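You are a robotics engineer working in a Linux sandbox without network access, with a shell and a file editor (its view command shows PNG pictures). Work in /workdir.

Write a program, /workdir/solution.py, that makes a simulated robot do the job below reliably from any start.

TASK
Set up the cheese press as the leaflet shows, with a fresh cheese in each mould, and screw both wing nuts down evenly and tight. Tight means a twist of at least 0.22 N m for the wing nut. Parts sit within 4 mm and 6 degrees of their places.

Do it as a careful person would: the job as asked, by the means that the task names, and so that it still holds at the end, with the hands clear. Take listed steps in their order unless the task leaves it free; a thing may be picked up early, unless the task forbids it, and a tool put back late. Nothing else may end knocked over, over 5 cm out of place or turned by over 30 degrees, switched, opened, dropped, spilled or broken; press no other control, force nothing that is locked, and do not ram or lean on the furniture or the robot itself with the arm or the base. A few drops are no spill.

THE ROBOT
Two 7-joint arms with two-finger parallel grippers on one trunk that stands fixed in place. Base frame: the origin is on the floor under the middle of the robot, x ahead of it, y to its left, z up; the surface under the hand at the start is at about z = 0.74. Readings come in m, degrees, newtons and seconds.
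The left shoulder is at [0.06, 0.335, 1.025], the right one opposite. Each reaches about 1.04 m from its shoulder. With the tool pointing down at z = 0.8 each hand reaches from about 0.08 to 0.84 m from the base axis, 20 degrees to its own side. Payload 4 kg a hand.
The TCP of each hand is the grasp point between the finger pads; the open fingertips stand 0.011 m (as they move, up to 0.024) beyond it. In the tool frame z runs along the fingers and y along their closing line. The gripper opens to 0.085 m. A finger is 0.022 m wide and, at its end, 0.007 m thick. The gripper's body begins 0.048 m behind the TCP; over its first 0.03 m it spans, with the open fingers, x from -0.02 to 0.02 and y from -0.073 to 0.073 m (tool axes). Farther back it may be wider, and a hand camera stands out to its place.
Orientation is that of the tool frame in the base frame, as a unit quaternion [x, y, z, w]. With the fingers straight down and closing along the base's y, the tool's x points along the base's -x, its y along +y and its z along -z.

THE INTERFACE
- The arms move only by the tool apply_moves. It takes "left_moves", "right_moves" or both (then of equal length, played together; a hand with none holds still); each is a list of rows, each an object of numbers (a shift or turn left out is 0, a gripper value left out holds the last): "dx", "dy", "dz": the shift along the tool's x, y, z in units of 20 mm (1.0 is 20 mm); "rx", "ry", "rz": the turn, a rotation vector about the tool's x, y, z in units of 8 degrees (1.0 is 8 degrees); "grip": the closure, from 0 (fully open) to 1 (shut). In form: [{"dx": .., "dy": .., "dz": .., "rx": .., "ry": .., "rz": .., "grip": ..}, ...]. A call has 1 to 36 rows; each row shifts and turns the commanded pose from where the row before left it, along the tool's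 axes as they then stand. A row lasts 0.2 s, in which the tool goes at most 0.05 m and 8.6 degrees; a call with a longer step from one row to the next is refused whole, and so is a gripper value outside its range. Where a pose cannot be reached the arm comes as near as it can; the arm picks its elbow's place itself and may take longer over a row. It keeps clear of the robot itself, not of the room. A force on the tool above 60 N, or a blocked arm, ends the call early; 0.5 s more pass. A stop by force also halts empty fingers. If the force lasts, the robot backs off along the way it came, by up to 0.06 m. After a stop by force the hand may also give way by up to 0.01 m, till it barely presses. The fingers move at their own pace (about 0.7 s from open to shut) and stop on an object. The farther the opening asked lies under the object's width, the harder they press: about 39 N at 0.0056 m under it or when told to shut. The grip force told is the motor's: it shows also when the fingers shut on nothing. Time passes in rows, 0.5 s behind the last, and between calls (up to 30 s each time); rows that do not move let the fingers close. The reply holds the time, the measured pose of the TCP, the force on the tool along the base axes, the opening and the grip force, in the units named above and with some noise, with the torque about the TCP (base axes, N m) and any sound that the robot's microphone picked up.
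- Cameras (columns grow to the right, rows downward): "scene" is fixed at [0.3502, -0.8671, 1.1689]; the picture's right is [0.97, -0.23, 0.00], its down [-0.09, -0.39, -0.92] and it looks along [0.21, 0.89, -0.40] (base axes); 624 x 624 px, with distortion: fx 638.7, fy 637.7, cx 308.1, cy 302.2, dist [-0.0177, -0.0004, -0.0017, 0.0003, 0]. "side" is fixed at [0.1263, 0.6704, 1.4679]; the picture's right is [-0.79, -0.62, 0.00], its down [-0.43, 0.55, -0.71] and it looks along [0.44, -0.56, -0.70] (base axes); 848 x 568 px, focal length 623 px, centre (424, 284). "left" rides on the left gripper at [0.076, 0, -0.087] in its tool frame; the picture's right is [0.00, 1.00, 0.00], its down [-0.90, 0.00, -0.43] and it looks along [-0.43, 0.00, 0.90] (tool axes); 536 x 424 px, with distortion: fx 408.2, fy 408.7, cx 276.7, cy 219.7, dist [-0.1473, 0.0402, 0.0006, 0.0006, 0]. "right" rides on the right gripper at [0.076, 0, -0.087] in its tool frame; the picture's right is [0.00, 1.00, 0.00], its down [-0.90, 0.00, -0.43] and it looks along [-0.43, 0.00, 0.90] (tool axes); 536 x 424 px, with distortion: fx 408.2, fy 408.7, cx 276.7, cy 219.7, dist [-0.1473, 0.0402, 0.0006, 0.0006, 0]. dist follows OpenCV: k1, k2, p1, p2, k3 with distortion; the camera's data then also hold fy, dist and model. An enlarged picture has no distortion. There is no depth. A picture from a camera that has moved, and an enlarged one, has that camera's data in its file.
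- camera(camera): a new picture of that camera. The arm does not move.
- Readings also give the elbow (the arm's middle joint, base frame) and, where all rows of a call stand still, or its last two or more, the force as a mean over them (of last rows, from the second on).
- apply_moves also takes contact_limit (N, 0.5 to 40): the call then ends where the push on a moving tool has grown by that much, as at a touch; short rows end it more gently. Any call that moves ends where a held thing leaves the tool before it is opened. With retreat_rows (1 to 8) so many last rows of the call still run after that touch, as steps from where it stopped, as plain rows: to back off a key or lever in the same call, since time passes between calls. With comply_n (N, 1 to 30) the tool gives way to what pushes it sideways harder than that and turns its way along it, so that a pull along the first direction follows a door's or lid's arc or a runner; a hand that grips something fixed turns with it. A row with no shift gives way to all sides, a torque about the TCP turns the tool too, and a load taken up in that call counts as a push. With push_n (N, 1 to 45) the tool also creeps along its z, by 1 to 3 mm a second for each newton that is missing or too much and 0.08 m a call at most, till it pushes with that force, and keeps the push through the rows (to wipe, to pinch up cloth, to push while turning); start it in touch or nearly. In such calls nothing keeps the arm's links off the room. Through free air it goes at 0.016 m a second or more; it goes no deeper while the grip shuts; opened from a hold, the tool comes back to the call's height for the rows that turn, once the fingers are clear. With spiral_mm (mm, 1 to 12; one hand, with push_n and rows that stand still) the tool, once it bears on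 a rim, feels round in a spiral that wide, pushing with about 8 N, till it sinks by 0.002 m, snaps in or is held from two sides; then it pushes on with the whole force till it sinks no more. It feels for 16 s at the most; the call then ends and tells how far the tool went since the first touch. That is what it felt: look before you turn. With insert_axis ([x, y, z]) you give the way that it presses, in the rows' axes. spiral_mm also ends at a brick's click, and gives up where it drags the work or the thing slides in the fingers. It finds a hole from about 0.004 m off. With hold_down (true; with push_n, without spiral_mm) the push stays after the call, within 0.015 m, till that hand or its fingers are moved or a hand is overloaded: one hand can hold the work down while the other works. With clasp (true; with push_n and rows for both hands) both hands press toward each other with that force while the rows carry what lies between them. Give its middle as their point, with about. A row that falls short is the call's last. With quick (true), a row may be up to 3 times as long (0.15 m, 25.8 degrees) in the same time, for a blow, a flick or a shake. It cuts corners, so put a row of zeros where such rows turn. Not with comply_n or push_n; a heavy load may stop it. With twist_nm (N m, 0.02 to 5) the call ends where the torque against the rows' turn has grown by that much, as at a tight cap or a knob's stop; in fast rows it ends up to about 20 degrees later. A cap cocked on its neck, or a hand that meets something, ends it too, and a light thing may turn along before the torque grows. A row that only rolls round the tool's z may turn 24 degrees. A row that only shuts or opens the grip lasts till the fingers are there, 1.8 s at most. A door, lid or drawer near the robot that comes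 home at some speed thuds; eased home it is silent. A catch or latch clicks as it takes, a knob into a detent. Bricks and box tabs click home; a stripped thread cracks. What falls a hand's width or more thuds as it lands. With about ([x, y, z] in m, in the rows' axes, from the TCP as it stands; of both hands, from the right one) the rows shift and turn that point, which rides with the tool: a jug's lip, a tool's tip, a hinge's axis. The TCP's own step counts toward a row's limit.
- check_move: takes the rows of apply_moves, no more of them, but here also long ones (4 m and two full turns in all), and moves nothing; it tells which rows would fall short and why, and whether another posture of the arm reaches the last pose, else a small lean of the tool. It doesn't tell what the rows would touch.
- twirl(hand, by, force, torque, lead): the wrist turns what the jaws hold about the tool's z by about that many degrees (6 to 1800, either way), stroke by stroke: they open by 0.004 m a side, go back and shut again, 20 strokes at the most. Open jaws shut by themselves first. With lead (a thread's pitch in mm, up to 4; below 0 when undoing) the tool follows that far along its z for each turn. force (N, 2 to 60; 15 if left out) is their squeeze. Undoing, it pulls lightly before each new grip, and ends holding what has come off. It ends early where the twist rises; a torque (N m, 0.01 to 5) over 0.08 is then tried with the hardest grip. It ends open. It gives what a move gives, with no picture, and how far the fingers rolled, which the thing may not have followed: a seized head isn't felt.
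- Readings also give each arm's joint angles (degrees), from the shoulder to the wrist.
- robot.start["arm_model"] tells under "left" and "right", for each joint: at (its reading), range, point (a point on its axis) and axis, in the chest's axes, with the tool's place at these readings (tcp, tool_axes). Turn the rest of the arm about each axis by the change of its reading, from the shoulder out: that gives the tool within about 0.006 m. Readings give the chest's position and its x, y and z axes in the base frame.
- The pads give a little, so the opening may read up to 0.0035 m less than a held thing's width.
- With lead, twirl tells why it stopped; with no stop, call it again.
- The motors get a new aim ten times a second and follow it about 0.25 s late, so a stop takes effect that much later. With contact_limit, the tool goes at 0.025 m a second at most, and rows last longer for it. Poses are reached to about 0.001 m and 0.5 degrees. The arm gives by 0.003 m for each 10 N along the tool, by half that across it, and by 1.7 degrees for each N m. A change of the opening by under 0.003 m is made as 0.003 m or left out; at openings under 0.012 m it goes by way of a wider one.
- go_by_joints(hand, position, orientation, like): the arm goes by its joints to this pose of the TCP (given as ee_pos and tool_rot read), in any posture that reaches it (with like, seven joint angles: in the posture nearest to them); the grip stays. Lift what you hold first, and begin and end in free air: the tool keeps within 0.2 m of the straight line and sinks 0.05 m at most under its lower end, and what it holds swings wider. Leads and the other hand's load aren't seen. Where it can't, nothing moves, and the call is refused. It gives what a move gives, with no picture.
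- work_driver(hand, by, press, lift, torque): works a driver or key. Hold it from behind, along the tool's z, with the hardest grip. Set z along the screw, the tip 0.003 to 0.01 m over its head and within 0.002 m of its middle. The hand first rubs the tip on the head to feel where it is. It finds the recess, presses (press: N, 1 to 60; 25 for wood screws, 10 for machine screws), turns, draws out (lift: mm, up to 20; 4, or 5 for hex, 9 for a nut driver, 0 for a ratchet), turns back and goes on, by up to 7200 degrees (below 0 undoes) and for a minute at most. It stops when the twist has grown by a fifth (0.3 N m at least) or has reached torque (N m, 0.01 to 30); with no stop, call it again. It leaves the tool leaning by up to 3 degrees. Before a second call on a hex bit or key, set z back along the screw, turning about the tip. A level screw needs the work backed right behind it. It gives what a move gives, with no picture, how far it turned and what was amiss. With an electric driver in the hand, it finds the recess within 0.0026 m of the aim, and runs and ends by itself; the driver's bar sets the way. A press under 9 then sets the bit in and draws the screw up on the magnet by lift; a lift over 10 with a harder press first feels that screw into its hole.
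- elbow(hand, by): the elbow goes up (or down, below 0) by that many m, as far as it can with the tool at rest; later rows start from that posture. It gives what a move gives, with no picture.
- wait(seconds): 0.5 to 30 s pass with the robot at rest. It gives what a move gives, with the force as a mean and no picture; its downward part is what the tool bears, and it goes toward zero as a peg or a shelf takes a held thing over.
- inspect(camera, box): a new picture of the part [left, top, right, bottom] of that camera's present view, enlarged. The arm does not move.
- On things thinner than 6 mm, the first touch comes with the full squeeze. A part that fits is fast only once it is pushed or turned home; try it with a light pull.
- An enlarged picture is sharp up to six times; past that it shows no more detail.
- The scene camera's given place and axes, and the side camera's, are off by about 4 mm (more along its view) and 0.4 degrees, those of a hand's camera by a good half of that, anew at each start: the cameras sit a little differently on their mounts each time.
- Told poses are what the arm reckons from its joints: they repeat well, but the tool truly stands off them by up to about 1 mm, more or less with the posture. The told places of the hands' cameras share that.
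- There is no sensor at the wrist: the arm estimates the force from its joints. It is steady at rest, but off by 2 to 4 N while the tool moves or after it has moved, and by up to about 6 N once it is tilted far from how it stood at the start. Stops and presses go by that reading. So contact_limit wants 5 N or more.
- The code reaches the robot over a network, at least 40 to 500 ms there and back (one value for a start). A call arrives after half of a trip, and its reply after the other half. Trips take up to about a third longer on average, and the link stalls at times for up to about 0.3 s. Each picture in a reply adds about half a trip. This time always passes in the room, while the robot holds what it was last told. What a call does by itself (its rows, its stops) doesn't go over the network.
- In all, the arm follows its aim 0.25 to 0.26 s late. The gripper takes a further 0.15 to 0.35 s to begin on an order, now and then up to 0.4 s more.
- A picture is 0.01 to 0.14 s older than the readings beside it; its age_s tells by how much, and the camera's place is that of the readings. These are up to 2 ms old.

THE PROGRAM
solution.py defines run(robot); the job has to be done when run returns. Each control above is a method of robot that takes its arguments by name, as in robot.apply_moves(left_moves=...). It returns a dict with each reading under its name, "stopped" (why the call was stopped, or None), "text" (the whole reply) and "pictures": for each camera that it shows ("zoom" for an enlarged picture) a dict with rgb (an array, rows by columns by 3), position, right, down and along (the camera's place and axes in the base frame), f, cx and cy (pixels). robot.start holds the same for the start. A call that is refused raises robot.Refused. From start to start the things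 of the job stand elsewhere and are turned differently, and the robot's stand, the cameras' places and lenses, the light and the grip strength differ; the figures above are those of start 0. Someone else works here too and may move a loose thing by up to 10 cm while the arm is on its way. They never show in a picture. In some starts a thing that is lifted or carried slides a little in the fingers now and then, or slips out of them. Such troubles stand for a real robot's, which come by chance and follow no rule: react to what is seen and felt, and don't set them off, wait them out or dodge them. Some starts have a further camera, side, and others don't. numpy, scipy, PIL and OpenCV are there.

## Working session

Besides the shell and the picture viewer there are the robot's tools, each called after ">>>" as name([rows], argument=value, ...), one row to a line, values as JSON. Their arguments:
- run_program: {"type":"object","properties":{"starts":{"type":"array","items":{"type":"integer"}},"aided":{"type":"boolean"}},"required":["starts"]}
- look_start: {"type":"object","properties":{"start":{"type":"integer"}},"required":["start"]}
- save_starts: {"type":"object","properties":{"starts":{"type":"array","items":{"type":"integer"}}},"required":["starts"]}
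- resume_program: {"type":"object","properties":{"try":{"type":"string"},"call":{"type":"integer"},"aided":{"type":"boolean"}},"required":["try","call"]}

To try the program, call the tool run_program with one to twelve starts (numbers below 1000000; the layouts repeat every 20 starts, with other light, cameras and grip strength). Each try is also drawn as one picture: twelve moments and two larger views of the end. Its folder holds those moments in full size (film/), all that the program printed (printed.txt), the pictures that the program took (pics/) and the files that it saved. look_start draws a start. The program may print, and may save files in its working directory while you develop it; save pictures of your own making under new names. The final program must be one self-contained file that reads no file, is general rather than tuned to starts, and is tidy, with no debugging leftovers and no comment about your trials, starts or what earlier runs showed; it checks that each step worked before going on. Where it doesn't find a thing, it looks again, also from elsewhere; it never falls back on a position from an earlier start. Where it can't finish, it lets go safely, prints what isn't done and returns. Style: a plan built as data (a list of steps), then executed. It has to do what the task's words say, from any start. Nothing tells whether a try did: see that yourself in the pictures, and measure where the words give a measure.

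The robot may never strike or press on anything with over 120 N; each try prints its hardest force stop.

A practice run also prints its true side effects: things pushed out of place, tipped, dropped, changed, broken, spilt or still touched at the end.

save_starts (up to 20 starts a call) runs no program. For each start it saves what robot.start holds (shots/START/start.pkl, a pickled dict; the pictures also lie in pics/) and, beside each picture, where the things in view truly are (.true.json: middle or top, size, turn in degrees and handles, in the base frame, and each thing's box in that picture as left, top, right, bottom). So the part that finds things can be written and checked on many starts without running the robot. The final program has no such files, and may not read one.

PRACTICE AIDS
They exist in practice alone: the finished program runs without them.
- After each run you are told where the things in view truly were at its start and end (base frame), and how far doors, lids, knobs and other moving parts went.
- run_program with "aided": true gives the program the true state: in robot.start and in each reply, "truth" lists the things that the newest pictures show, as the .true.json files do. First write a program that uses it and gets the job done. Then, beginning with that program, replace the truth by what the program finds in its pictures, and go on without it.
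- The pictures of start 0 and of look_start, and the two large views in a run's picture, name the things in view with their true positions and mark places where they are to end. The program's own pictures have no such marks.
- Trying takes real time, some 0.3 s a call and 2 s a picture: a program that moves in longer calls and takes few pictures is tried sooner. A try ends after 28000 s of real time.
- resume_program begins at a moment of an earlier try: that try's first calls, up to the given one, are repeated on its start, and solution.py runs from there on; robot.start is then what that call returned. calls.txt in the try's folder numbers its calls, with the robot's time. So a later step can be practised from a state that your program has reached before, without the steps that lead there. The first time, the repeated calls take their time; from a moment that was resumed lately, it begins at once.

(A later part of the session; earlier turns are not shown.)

```bash
cd /workdir; cat src/d_arm.py src/g_pilot.py
```

```text
# ---------------------------------------------------------------------------------------- arms

UPPER_ARM, FOREARM = 0.4208, 0.3143
NEAREST, FARTHEST = 0.26, 0.727
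SHARPEST = np.cos(np.radians(112))
ROW_KEYS = "dx", "dy", "dz", "rx", "ry", "rz"
READINGS = "ee_pos", "tool_rot", "ft_force", "ft_torque", "grip_width", "finger_force", "elbow", "joint angles"
LET_GO = "left the tool"
SAG = 0.035
SHARES = np.linspace(0, 1, 21)
FREE_AIR = 1.14

Load = namedtuple("Load", "thing grip pose")


class Slipped(Trouble):
    """The held part has left the fingers."""


class Short(Trouble):
    """An arm has not got to where it was sent."""

    def __init__(self, hand, gap):
        super().__init__(f"the {hand.name} arm fell {gap / MM:.0f} mm short")
        self.hand = hand


def pointing(yaw, pitch=0.0):
    """The tool pointing down; at yaw 0 its camera is toward the robot, and pitch raises the camera."""
    return spin(Z, yaw) @ spin(Y, pitch) @ np.diag([-1.0, 1.0, -1.0])


def yaw_and_lean(R):
    lean = unit(np.array([R[1, 2], -R[0, 2], 0])) * np.degrees(np.arccos(min(-R[2, 2], 1)))
    return bearing(-(spin(lean, -1) @ R)[:, 0]), lean


class Hand:
    """One arm with its gripper and camera; aim is the pose that it was last told to hold."""

    def __init__(self, robot, name, side):
        self.robot, self.name, self.side = robot, name, side
        self.shoulder = np.array(robot.start["chest position"]) + (0.06, 0.335 * side, 0)
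        self.lens = robot.start["pictures"][name]
        self.load, self.parked = None, False
        self.read(robot.start)
        self.resync()
        self.told_mount = self.mount = self.pose.inverse() @ camera_pose(self.lens)

    def read(self, reply):
        position, turn, self.force, self.torque, self.opening, self.squeeze, self.elbow, joints = (
            np.array(reply[f"{self.name}_{key}"]) for key in READINGS)
        self.pose, self.wrist_roll = Pose(position, Rotation.from_quat(turn).as_matrix()), -self.side * joints[6]
        self.contorted = abs(joints[2]) > 100 and joints[1] < -15 or abs(joints[4]) > 60 and joints[5] < -10

    def resync(self):
        self.aim, self.landings = self.pose, 1

    @property
    def downward(self):
        return (-self.aim.R[2]).tolist()

    def arm(self, pose):
        """The line from the shoulder to the wrist."""
        return pose.p - WRIST * pose.R[:, 2] - self.shoulder

    def heading(self, pose):
        """The wrist's roll: 0 with the camera away from the shoulder. It cannot pass through 180."""
        return wrap(yaw_and_lean(pose.R)[0] - bearing(self.arm(pose)) - 180)

    def turn_to(self, goal):
        present = self.wrist_roll + wrap(self.heading(self.aim) - self.wrist_roll)
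        return self.heading(goal) - present + wrap(bearing(self.arm(goal)) - bearing(self.arm(self.aim)))

    def forearm(self, pose):
        """The forearm's direction with the elbow up."""
        arm = self.arm(pose)
        reach = np.clip(norm(arm), NEAREST, FARTHEST)
        dip = np.degrees(np.arccos((reach ** 2 + FOREARM ** 2 - UPPER_ARM ** 2) / (2 * reach * FOREARM)))
        return spin(unit(np.array([-arm[1], arm[0], 0])), dip) @ unit(arm)

    def posture(self, pose):
        """The joint angles with the elbow up. Where the tool leans far out, the wrist is bent backward."""
        arm, forearm, tool = self.arm(pose), self.forearm(pose), pose.R[:, 2]
        upper, hinge = unit(arm - FOREARM * forearm), unit(np.cross(Z, arm))
        shoulder, elbow, wrist = np.degrees(np.arccos(np.clip([upper[2], upper @ forearm, forearm @ tool], -1, 1)))
        rolls = np.array([bearing(tool @ np.c_[np.cross(hinge, forearm), hinge]), -bearing(forearm @ pose.R)])
        if abs(rolls).min() > 50 and abs(rolls).max() > 140:
            rolls, wrist = wrap(rolls + 180), -wrist
        return np.array([-self.side * bearing(arm), shoulder, 0, elbow, self.side * rolls[0], wrist, self.side * rolls[1]])

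    def strain(self, pose):
        """How awkward a pose is for the arm; infinite if it is out of safe reach."""
        arm, across = self.arm(pose), -self.side * pose.p[1]
        reach = np.sqrt(arm @ arm)
        ahead = 0.19 if -self.side * arm[1] > 0.22 else 0.1
        if not NEAREST + 0.006 < reach < FARTHEST - 0.006 or pose.R[2, 2] > -0.42 or across > 0.22 or arm[0] < ahead:
            return np.inf
        heading = abs(self.heading(pose))
        if heading > 150 or self.forearm(pose) @ pose.R[:, 2] < SHARPEST + 0.04:
            return np.inf
        return (heading / 150) ** 4 + max(0, reach - 0.69) / 0.04 + max(0, 0.36 - reach) / 0.1 + 2 * max(0, across)

    def leaned(self, pose, pivot=None):
        """The pose, leaned just as far as it takes for the wrist to reach it and to bend to it."""
        for _ in range(25):
            arm, forearm = self.arm(pose), self.forearm(pose)
            excess = norm(arm) - np.clip(norm(arm), NEAREST, FARTHEST)
            overbent = SHARPEST - forearm @ pose.R[:, 2]
            if abs(excess) > 0.0002:
                pose = pose.turned(-unit(np.cross(Z, arm)) * np.clip(150 * excess, -4, 4), pivot)
            elif overbent > 0.002:
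                pose = pose.turned(unit(np.cross(pose.R[:, 2], forearm)) * 35 * overbent, pivot)
            else:
                break
        return pose

    def line(self, start, goal, turn=None):
        """The pose at any share of the straight way, on which the yaw changes by about turn."""
        (yaw, lean), (goal_yaw, goal_lean) = yaw_and_lean(start.R), yaw_and_lean(goal.R)
        turn = wrap(goal_yaw - yaw) if turn is None else turn + wrap(goal_yaw - yaw - turn)
        return lambda t: Pose(start.p + t * (goal.p - start.p),
                              spin(lean + t * (goal_lean - lean), 1) @ pointing(yaw + t * turn))

    def way(self, start, goal, turn=None, step=0.04, detour=np.zeros((len(SHARES), 3))):
        """Poses along the straight line or a detour from it, eased at both ends and at most step apart."""
        line = self.line(start, goal, turn)

        def at(t):
            return self.leaned(line(t).shifted([np.interp(t, SHARES, offsets) for offsets in detour.T]))

        poses = [at(t) for t in SHARES]
        progress = np.cumsum([0] + [max(norm(b.p - a.p) / step, norm(turn_of(a.R.T @ b.R)) / 7.5, 1e-9)
                                    for a, b in zip(poses, poses[1:])])
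        strides = np.ones(int(progress[-1] + 2) if progress[-1] > 0.5 else 1)
        strides[[0, -1]] = 0.5
        return [at(t) for t in np.interp(np.cumsum(strides) / strides.sum() * progress[-1], progress, SHARES)]

    def send(self, rows, **limits):
        reply = self.robot.apply_moves(**{self.name + "_moves": rows}, **limits)
        self.read(reply)
        self.parked = False
        stopped = reply["stopped"]
        if stopped:
            self.resync()
        if self.load and (LET_GO in (stopped or "") or not self.holds(self.load.grip.jaws.width)):
            raise Slipped(f"the {self.load.thing.kind.name} slipped out of the fingers")
        return stopped

    def holds(self, width):
        return max(width - 0.006, width / 3) < self.opening < width + 0.004

    def play(self, poses, opening=None, **limits):
        """Goes through the poses; tells whether one of the limits ended the move early."""
        for first in range(0, len(poses), 36):
            part, rows = poses[first:first + 36], []
            for before, after in zip([self.aim] + part, part):
                step = before.inverse() @ after
                values = np.round(np.r_[step.p / 0.02, turn_of(step.R) / 8], 6)
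                rows.append({key: float(value) for key, value in zip(ROW_KEYS, values)})
            if opening is not None:
                rows[0]["grip"] = float(1 - opening / FULL_OPENING)
            stopped = self.send(rows, **limits)
            if stopped and LET_GO in stopped:
                return self.move(poses[-1], **limits)
            if stopped and not limits:
                raise Trouble(f"the {self.name} arm stopped: {stopped}")
            if stopped:
                return True
            self.settle_on(part[-1], limits)
        return False

    def settle_on(self, aim, limits):
        """Follows the pose that the arm is holding, which shows in where it lands in free air."""
        self.aim = aim
        off, twist = self.pose.p - aim.p, turn_of(self.pose.R @ aim.R.T)
        if "push_n" in limits:
            self.resync()
        elif norm(off) > 0.006 or norm(twist) > 3:
            self.resync()
            raise Short(self, norm(off))
        elif not limits:
            self.landings = min(self.landings + 1, 5)
            self.aim = aim.turned(twist / self.landings).shifted(off / self.landings)

    def move(self, goal, step=0.04, **limits):
        return self.play(self.way(self.aim, goal, step=step), **limits)

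    def rise(self, height, step=0.012):
        self.move(self.aim.shifted(height * Z), step)

    def lift_elbow(self):
        """Raises the elbow if it has sunk to one side, where it could meet the furniture."""
        top = self.shoulder + self.arm(self.pose) - FOREARM * self.forearm(self.pose)
        if top[2] - self.elbow[2] > 0.04:
            self.read(self.robot.elbow(hand=self.name, by=float(top[2] - self.elbow[2])))

    def unwind(self, goal=None):
        """Goes up as well as it can, and there by its joints to above the goal, in the posture that suits it."""
        for _ in range(8):
            if self.pose.p[2] < FREE_AIR - 0.02:
                with contextlib.suppress(Short):
                    self.rise(FREE_AIR - self.aim.p[2], 0.03)
        goal = goal or Pose((0.42, 0.33 * self.side, FREE_AIR), pointing(180))
        above = self.leaned(goal.shifted((FREE_AIR - goal.p[2]) * Z))
        self.read(self.robot.go_by_joints(hand=self.name, position=above.p.tolist(), like=self.posture(goal).tolist(),
                                          orientation=Rotation.from_matrix(above.R).as_quat().tolist()))
        self.resync()
        self.parked = False

    def feel(self, goal, limit=6):
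        """Comes down onto the goal, gently at the end; tells how far from it something held the hand up."""
        height = max(0, self.aim.p[2] - goal.p[2])
        poses = [self.aim, goal.shifted(height * Z), goal.shifted(min(height, 0.009) * Z), goal]
        ways = [self.way(a, b, step=step) for a, b, step in zip(poses, poses[1:], (0.005, 0.005, 0.002))]
        touched = self.play(sum(ways, []), contact_limit=limit)
        return norm(self.pose.p - goal.p) if touched else self.pose.p[2] - goal.p[2]

    def wriggle(self):
        """Presses straight down and feels round in a spiral till the held part sinks."""
        self.send([{}, {}], push_n=5, spiral_mm=4, insert_axis=self.downward)
        self.resync()

    def screw_on(self, degrees):
        """Turns the held nut onto its thread, and off again unless it then holds against a light pull."""
        hub, steps = self.aim(self.load.pose.p), np.linspace(0, degrees, 17)[1:]
        self.play([self.aim.turned(-step * Z, hub) for step in steps], push_n=4, insert_axis=self.downward)
        start = self.aim
        self.play([start.shifted(lift * MM * Z) for lift in (1, 2, 3, 4, 4)], contact_limit=15)
        if self.pose.p[2] > start.p[2] + 0.0016:
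            self.play([self.aim.turned(step * Z, hub) for step in steps])
            raise Trouble("the wing nut has not taken on its thread")
        self.play([start.shifted(MM * Z)], contact_limit=15)

    def roll(self, degrees, pace):
        """The poses of a roll about the tool's own axis, clockwise as seen from above."""
        count = max(1, int(np.ceil(abs(degrees) / pace)))
        return [self.aim @ Pose(R=spin(Z, degrees * n / count)) for n in range(1, count + 1)]

    def open_to(self, opening):
        self.send([{"grip": float(1 - opening / FULL_OPENING)}])

    def grasp(self, jaws):
        """Shuts the fingers on a part; on a soft one a little tighter each time, till they just bear."""
        for tighter in (0, 0.0004, 0.0008, 0.0012) if jaws.squeeze else (0,):
            if tighter:
                self.open_to(jaws.width + 0.004)
            self.open_to(jaws.squeeze - tighter)
            self.send([{}] * 3)
            if self.squeeze > 1.9:
                return self.holds(jaws.width)
        return False

    def clearance(self, tool, obstacles, floor, opening=None):
        """The room that the hand and its load have to spare at a pose."""
        gaps = obstacles.gaps(tool, hand_boxes(opening or self.opening), floor) - BOX_MARGINS
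        if self.load:
            shape = self.load.thing.kind.shape
            sagging = shape.bounds - np.outer((1, 0), SAG * shape.size[0] * Z)
            gaps = np.r_[gaps, obstacles.gaps(tool @ self.load.pose, sagging[None], floor)]
        return gaps.min()

    def raised(self, tool, obstacles, floor, spare, opening=None):
        """The pose, raised just as far as it takes to have so much room to spare."""
        while (short := spare - self.clearance(self.leaned(tool), obstacles, floor, opening)) > 0:
            if tool.p[2] > 1.25:
                raise Trouble(f"there is no clear way for the {self.name} hand")
            tool = tool.shifted(np.clip(short + 0.0005, 0.002, 0.02) * Z)
        return tool

    def in_the_way(self, tool, opening=None):
        """What blocks the camera's view: the fingers, and the load if there is one."""
        screens = [(finger_shape(opening or self.opening), tool)]
        return screens + [(self.load.thing.kind.shape, tool @ self.load.pose)] if self.load else screens

    def look(self, box=None):
        """A view from the hand's camera, enlarged if a box is given, and the tool's pose for it."""
        reply = self.robot.inspect(camera=self.name, box=box) if box else self.robot.camera(camera=self.name)
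        picture, = reply["pictures"].values()
        tool = camera_pose(picture) @ self.told_mount.inverse()
        return View(picture, tool @ self.mount, self.in_the_way(tool)), tool

    def calibrate(self):
        """Finds where the camera truly sits from how it sees the hand's own pads."""
        offsets = []
        for opening in (0.045, 0.035, 0.025, 0.04, 0.03):
            self.open_to(opening)
            view, _ = self.look(box=[170, 225, 384, 395])
            view.camera, view.screens = self.told_mount, []
            found = fit([view], pad_strips(self.opening), Pose(), freedom(0.008 * np.eye(3)))
            if found.quality > 0.6:
                offsets.append(found.pose.p)
            if len(offsets) >= 2 and norm(offsets[-1] - offsets[-2]) < 0.0008:
                self.mount = self.told_mount.shifted(-np.mean(offsets[-2:], 0))
                return
        raise Trouble(f"the {self.name} camera does not make out its own fingers")


# ---------------------------------------------------------------------- getting about and looking

OVER_PARTS, OVER_PRESS = TABLE + 0.058, TABLE + ROD_TOP + 0.007
STRAIGHT_DOWN = 25.5
SURVEY = (0.40, 0.14), (0.68, 0.14), (0.68, 0.42), (0.40, 0.42)
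SIDESTEPS = sorted(itertools.product((0, 0.02, 0.045, -0.025), (0, -0.03, 0.03, -0.07, 0.07)), key=norm)
CONVINCING, LIKELY, CLEAR = 0.33, 0.47, 0.55
# How far a held part may turn about its own axes: as a rule, and when it has slid.
PLAY = {PAN: [(0, 0, 0.5), (0, 0, 1.5)], BAR: [(0, 0, 0.5), (0, 0, 1.5)],
        BOARD: [(0, 0, 3), (0, 0, 9)], NUT: [(0, 7, 5), (0, 8, 20)]}


class Missing(Trouble):
    """A thing is not where it was last seen."""

    def __init__(self, thing):
        super().__init__(f"the {thing.kind.name} is not where it was")
        self.thing = thing


class Pilot:
    """Takes the hands round the room without touching anything, and keeps the room up to date."""

    def __init__(self, robot):
        self.hands = Hand(robot, "left", 1), Hand(robot, "right", -1)
        self.room, self.poor_views = Room(), []

    def legs(self, hand, goal):
        """Up, across and down; a load is carried no higher than it takes to clear what is in its way."""
        obstacles, turn = self.room.obstacles(), hand.turn_to(goal)
        spare = min(0.02, (norm(level(goal.p - hand.aim.p)) + 0.003 * abs(turn)) / 5)
        poses = list(map(hand.line(hand.aim, goal, turn), SHARES))
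        line = np.array([pose.p for pose in poses])
        points = line + (self.room.detour(line) if hand.load else 0)
        if hand.load:
            points[:, 2] = line[:, 2].min()
        spares = np.minimum(spare, 0.007 + norm(points[:, None, :2] - points[[0, -1], :2]).min(1) / 6)
        needs = [hand.raised(Pose(point, pose.R), obstacles, TABLE + 2 * spare, least).p[2]
                 for point, pose, least in zip(points, poses, spares)]
        needs[0], needs[-1] = max(needs[0], line[0, 2]), max(needs[-1], line[-1, 2])
        points[:, 2] = (needs - (norm(points[:, None, :2] - points[:, :2]) - 0.035).clip(0)).max(1)
        start, end = Pose(points[0], hand.aim.R), Pose(points[-1], goal.R)
        legs = [hand.way(hand.aim, start, step=0.025), hand.way(hand.aim, goal, turn, detour=points - line),
                hand.way(end, goal, step=0.016)]
        return [leg for leg, rise in zip(legs, (start.p - hand.aim.p, Z, end.p - goal.p)) if rise[2] > 1e-6]

    def go(self, hand, goal, opening=None):
        """Goes to a pose and lifts the elbow. To bend the wrist backward and to undo that, it goes by joints."""
        far = norm(goal.p - hand.aim.p) > 0.12 or norm(turn_of(hand.aim.R.T @ goal.R)) > 25
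        backward = hand.posture(goal)[5] < -10
        for again in (False, True):
            if far and backward and not again:
                hand.unwind(goal)
            elif far and hand.contorted and not backward:
                hand.unwind()
            elif again:
                break
            hand.play([pose for leg in self.legs(hand, goal) for pose in leg + leg[-1:]], opening)
        hand.lift_elbow()

    def come_over(self, hand, goal):
        """Goes to stand above a pose, if it is more than a small correction away."""
        if norm(level(goal.p - hand.aim.p)) > 0.006:
            self.go(hand, goal.shifted(max(0, hand.aim.p[2] - goal.p[2]) * Z))

    def park(self, hand):
        if not hand.parked:
            self.go(hand, Pose((0.38, 0.44 * hand.side, 1.06), pointing(180)))
            hand.parked = True

    def travel(self, hand, goal, opening=None):
        """Goes to a pose with the other hand out of the way."""
        for other in self.hands:
            if other is not hand:
                self.park(other)
        self.go(hand, goal, opening)

    def vantage(self, hand, work, things, floor, opening=None):
        """A clear pose near the place of work from which the camera tells best where the things are."""
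        obstacles, ahead = self.room.obstacles(), unit(level(-work.R[:, 0]))
        best = np.inf, None
        for back, aside in SIDESTEPS:
            tool = work.shifted(aside * np.cross(Z, ahead) - back * ahead)
            cost = 0.006 * np.hypot(back, aside)
            if cost > best[0] - 0.0006:
                break
            tool = hand.leaned(hand.raised(tool, obstacles, floor, 0.002, opening))
            sight = Sight(hand.lens, tool @ hand.mount, hand.in_the_way(tool, opening))
            cost += 0.002 * sum(norm(sight.camera.p - place) < 0.018 for place in self.poor_views)
            for thing in things:
                free = on_table(thing.kind, thing.rest, 0.005, 3)
                trace = Trace(sight, thing.kind.shape, thing.pose, free, self.room.screens(thing))
                seen = trace.weights.sum() / thing.kind.shape.edges[:, 6].sum()
                cost += (3 * doubt_of(thing.kind.shape, thing.pose, free, trace.firmness())
                         + 0.005 * norm(sight.camera.p - thing.pose.p) + 0.003 * max(0, 0.5 - seen)) / len(things)
            best = min(best, (cost, tool), key=lambda option: option[0])
        return best[1]

    def locate(self, views, thing, shift=0.005, turn=3):
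        """Corrects a thing's pose from views, the newest of which has to show it."""
        shape, screens, options = thing.kind.shape, self.room.screens(thing), []
        for leeway, merit in (1, 1.15), (2.5, 1):
            for rest in (NUT_LYING, NUT_SLUMPED) if thing.rest.tilt else (thing.rest,):
                guess = thing.pose @ thing.rest.inverse() @ rest
                free = on_table(thing.kind, rest, leeway * shift, leeway * turn)
                if rest is NUT_LYING:
                    free = np.vstack([free, freedom(turns=[20 * guess.R[:, 2]])])
                found = fit(views[-1:], shape, guess, free, screens)
                options.append((merit * found.quality, found, rest))
            _, found, rest = max(options, key=lambda option: option[0])
            if found.quality > CLEAR:
                break
        if found.quality < CONVINCING or found.doubt > 0.001:
            self.poor_views.append(views[-1].camera.p)
            raise Missing(thing)
        if len(views) > 1:
            found = fit(views, shape, found.pose, on_table(thing.kind, rest, 0.002, 1), screens)
        thing.rest = NUT_ROLLED if rest is NUT_LYING and abs(found.pose.R[2, 0]) > 0.1 else rest
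        self.room.place(thing, levelled(found.pose, rest))

    def examine(self, views, thing):
        """Corrects the pose of a loose thing that may not lie as it should."""
        kind, screens = thing.kind, self.room.screens(thing)
        found = fit(views, kind.shape, thing.pose, anyhow(kind, thing.pose, 0.008, 10), screens)
        if not thing.awry:
            plain = fit(views, kind.shape, thing.pose, on_table(kind, thing.rest, 0.005, 6), screens)
            if plain.quality > min(CLEAR, found.quality / 1.25):
                return self.locate(views, thing)
        found = fit(views, kind.shape, found.pose, anyhow(kind, found.pose, 0.005, 8), screens)
        if found.quality < LIKELY or found.doubt > 0.0025 or not self.room.may_lie(thing, found.pose, 0.007):
            raise Missing(thing)
        thing.lie_awry(found.pose)
        flat = levelled(thing.pose, thing.rest)
        height = flat.p[2] - thing.rest.p[2] - TABLE
        if thing.rest in kind.rests and abs(height) < 0.004 and abs(thing.pose.tilt - thing.rest.tilt) < 12:
            thing.pose, thing.awry = flat.shifted(-height * Z), False

    def look_closely(self, thing, yaw=180):
        """A view of a thing from near by, taken by the empty hand that is nearer to it."""
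        hand = min(self.hands, key=lambda hand: (bool(hand.load), norm(hand.shoulder - thing.pose.p)))
        work = Pose(thing.pose.p + 0.06 * Z, pointing(yaw))
        self.travel(hand, self.vantage(hand, work, [thing], OVER_PARTS, 0.07), 0.07)
        return hand.look()[0]

    def check_hold(self, hand, view, tool):
        """Corrects from a view how the part sits in the fingers; tells whether it was made out there."""
        thing, grip, held = hand.load
        taken, (usual, slid) = tool @ grip.tool.inverse(), PLAY.get(thing.kind, [(0, 0, 0)] * 2)
        pinch, (across, closing, down) = taken(grip.point), tool.R.T
        view.screens, options = view.screens[:1], []
        for pose, shift, swing, play, merit in [(tool @ held, 0.002, 1.5, usual, 1.08), (tool @ held, 0.008, 12, slid, 1),
                                                (taken.shifted(0.003 * down), 0.008, 12, slid, 1)]:
            turns = [swing * closing] + [turn for turn in (pose.R * play).T if turn.any()]
            free = freedom([shift * across, shift / 2 * down, 0.0006 * closing], turns, pose.p - pinch)
            found = fit([view], thing.kind.shape, pose, free, self.room.screens(thing))
            risen = (pinch - found.pose(grip.point)) @ down > 0.003
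            options.append((merit * found.quality * (0.85 if risen else 1), found))
        _, found = max(options, key=lambda option: option[0])
        if found.quality > CONVINCING:
            hand.load = hand.load._replace(pose=tool.inverse() @ found.pose)
        elif hand.squeeze < 1:
            raise Slipped(f"the {thing.kind.name} is no longer between the fingers")
        else:
            self.poor_views.append(view.camera.p)
        view.screens = hand.in_the_way(tool)
        return found.quality > CONVINCING

    def off_the_rods(self, view, bar):
        """Whether a view shows the base swung out from under the crossbar, which is held at this pose."""
        base = self.room.base
        found = fit([view], BASE.shape, base.pose, on_table(BASE, UPRIGHT, 0.014, 8), self.room.screens(base))
        rods = likest(BASE, found.pose, bar)(RODS)
        return found.quality > CONVINCING and norm((rods - bar(RODS))[:, :2]).max() > 0.012

    def look_down(self, hand, x, y, height):
        """A view from straight above a place."""
        tool = Pose(R=pointing(180, STRAIGHT_DOWN))
        self.travel(hand, tool.shifted((x, y, height) - tool(hand.mount.p)), None if hand.load else FULL_OPENING)
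        return hand.look()[0]

    def make_out(self, thing, find):
        """Looks closely from two sides at a place where a lost thing may be; tells whether it is there."""
        thing.assume(find)
        middle, foot = thing.middle, thing.skin[:, 2].min() - TABLE
        views = [self.look_closely(thing, yaw) for yaw in (135, 225)]
        thing.pose = None
        finds = self.room.whereabouts(views, thing, middle, 0.04, (foot - 0.03, foot + 0.03))
        if finds and finds[0].merit > 0.41:
            thing.assume(finds[0])
            with contextlib.suppress(Missing):
                self.examine(views, thing)
                self.room.note_table()
                return True
        thing.pose = None
        return False

    def follow_up(self, thing, finds):
        """Tries the three likeliest places for a lost thing."""
        tried = []
        for find in finds:
            place = find.pose(thing.kind.shape.middle)
            if find.merit > 0.34 and len(tried) < 3 and all(norm(level(place - other)) > 0.035 for other in tried):
                if self.make_out(thing, find):
                    return
                tried.append(place)

    def look_round(self, near):
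        """Views from above of all round a point."""
        x, y = near[:2].clip((0.33, -0.5), (0.68, 0.5))
        hand = min(self.hands, key=lambda hand: (bool(hand.load), -hand.side * y))
        y = hand.side * max(hand.side * y, -0.15)
        return [self.look_down(hand, x + dx, y + dy, 1.17) for dx, dy in ((-0.05, 0.05), (-0.05, -0.05), (0.03, 0))]

    def search(self, wanted):
        """Looks for things that are not known: first round where they were, then all over, from new places."""
        strays = [thing for thing in wanted if thing.last_seen is not None]
        for thing in strays:
            near, heights = thing.last_seen, (0, thing.last_seen[2] - TABLE + 0.025)
            self.follow_up(thing, self.room.whereabouts(self.look_round(near), thing, near, 0.15, heights))
        for ahead, outward, least in (0, 0, 0.33), (-0.06, 0.07, 0.29), (0.03, -0.08, 0.25):
            wanted = [thing for thing in wanted if not thing.pose]
            if wanted:
                views = [self.look_down(hand, x + ahead, (y + outward) * hand.side, 1.19)
                         for hand in self.hands for x, y in SURVEY]
                self.room.take_stock(views, [thing for thing in wanted if thing not in strays], least)
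                for thing in (thing for thing in wanted if thing in strays):
                    self.follow_up(thing, self.room.whereabouts(views, thing, thing.last_seen, 1.0))
        return [thing for thing in wanted if not thing.pose]

    def find_press(self):
        """Finds the base again, and with it all that stands on it."""
        room, before = self.room, self.room.base.pose
        for hand in self.hands:
            hand.rise(max(0, 1.03 - hand.aim.p[2]))
        views = self.look_round(before.p)
        seats = {part: before.inverse() @ part.pose for part in room.press}
        for part in seats:
            part.pose = None
        finds = [find for find in room.whereabouts(views, room.base, before.p, 0.15) if find.merit > 0.36 and not find.awry]
        for part, seat in seats.items():
            part.pose = (likest(BASE, finds[0].pose, before) if finds else before) @ seat
        if not finds:
            raise Trouble("the press is not made out")
```

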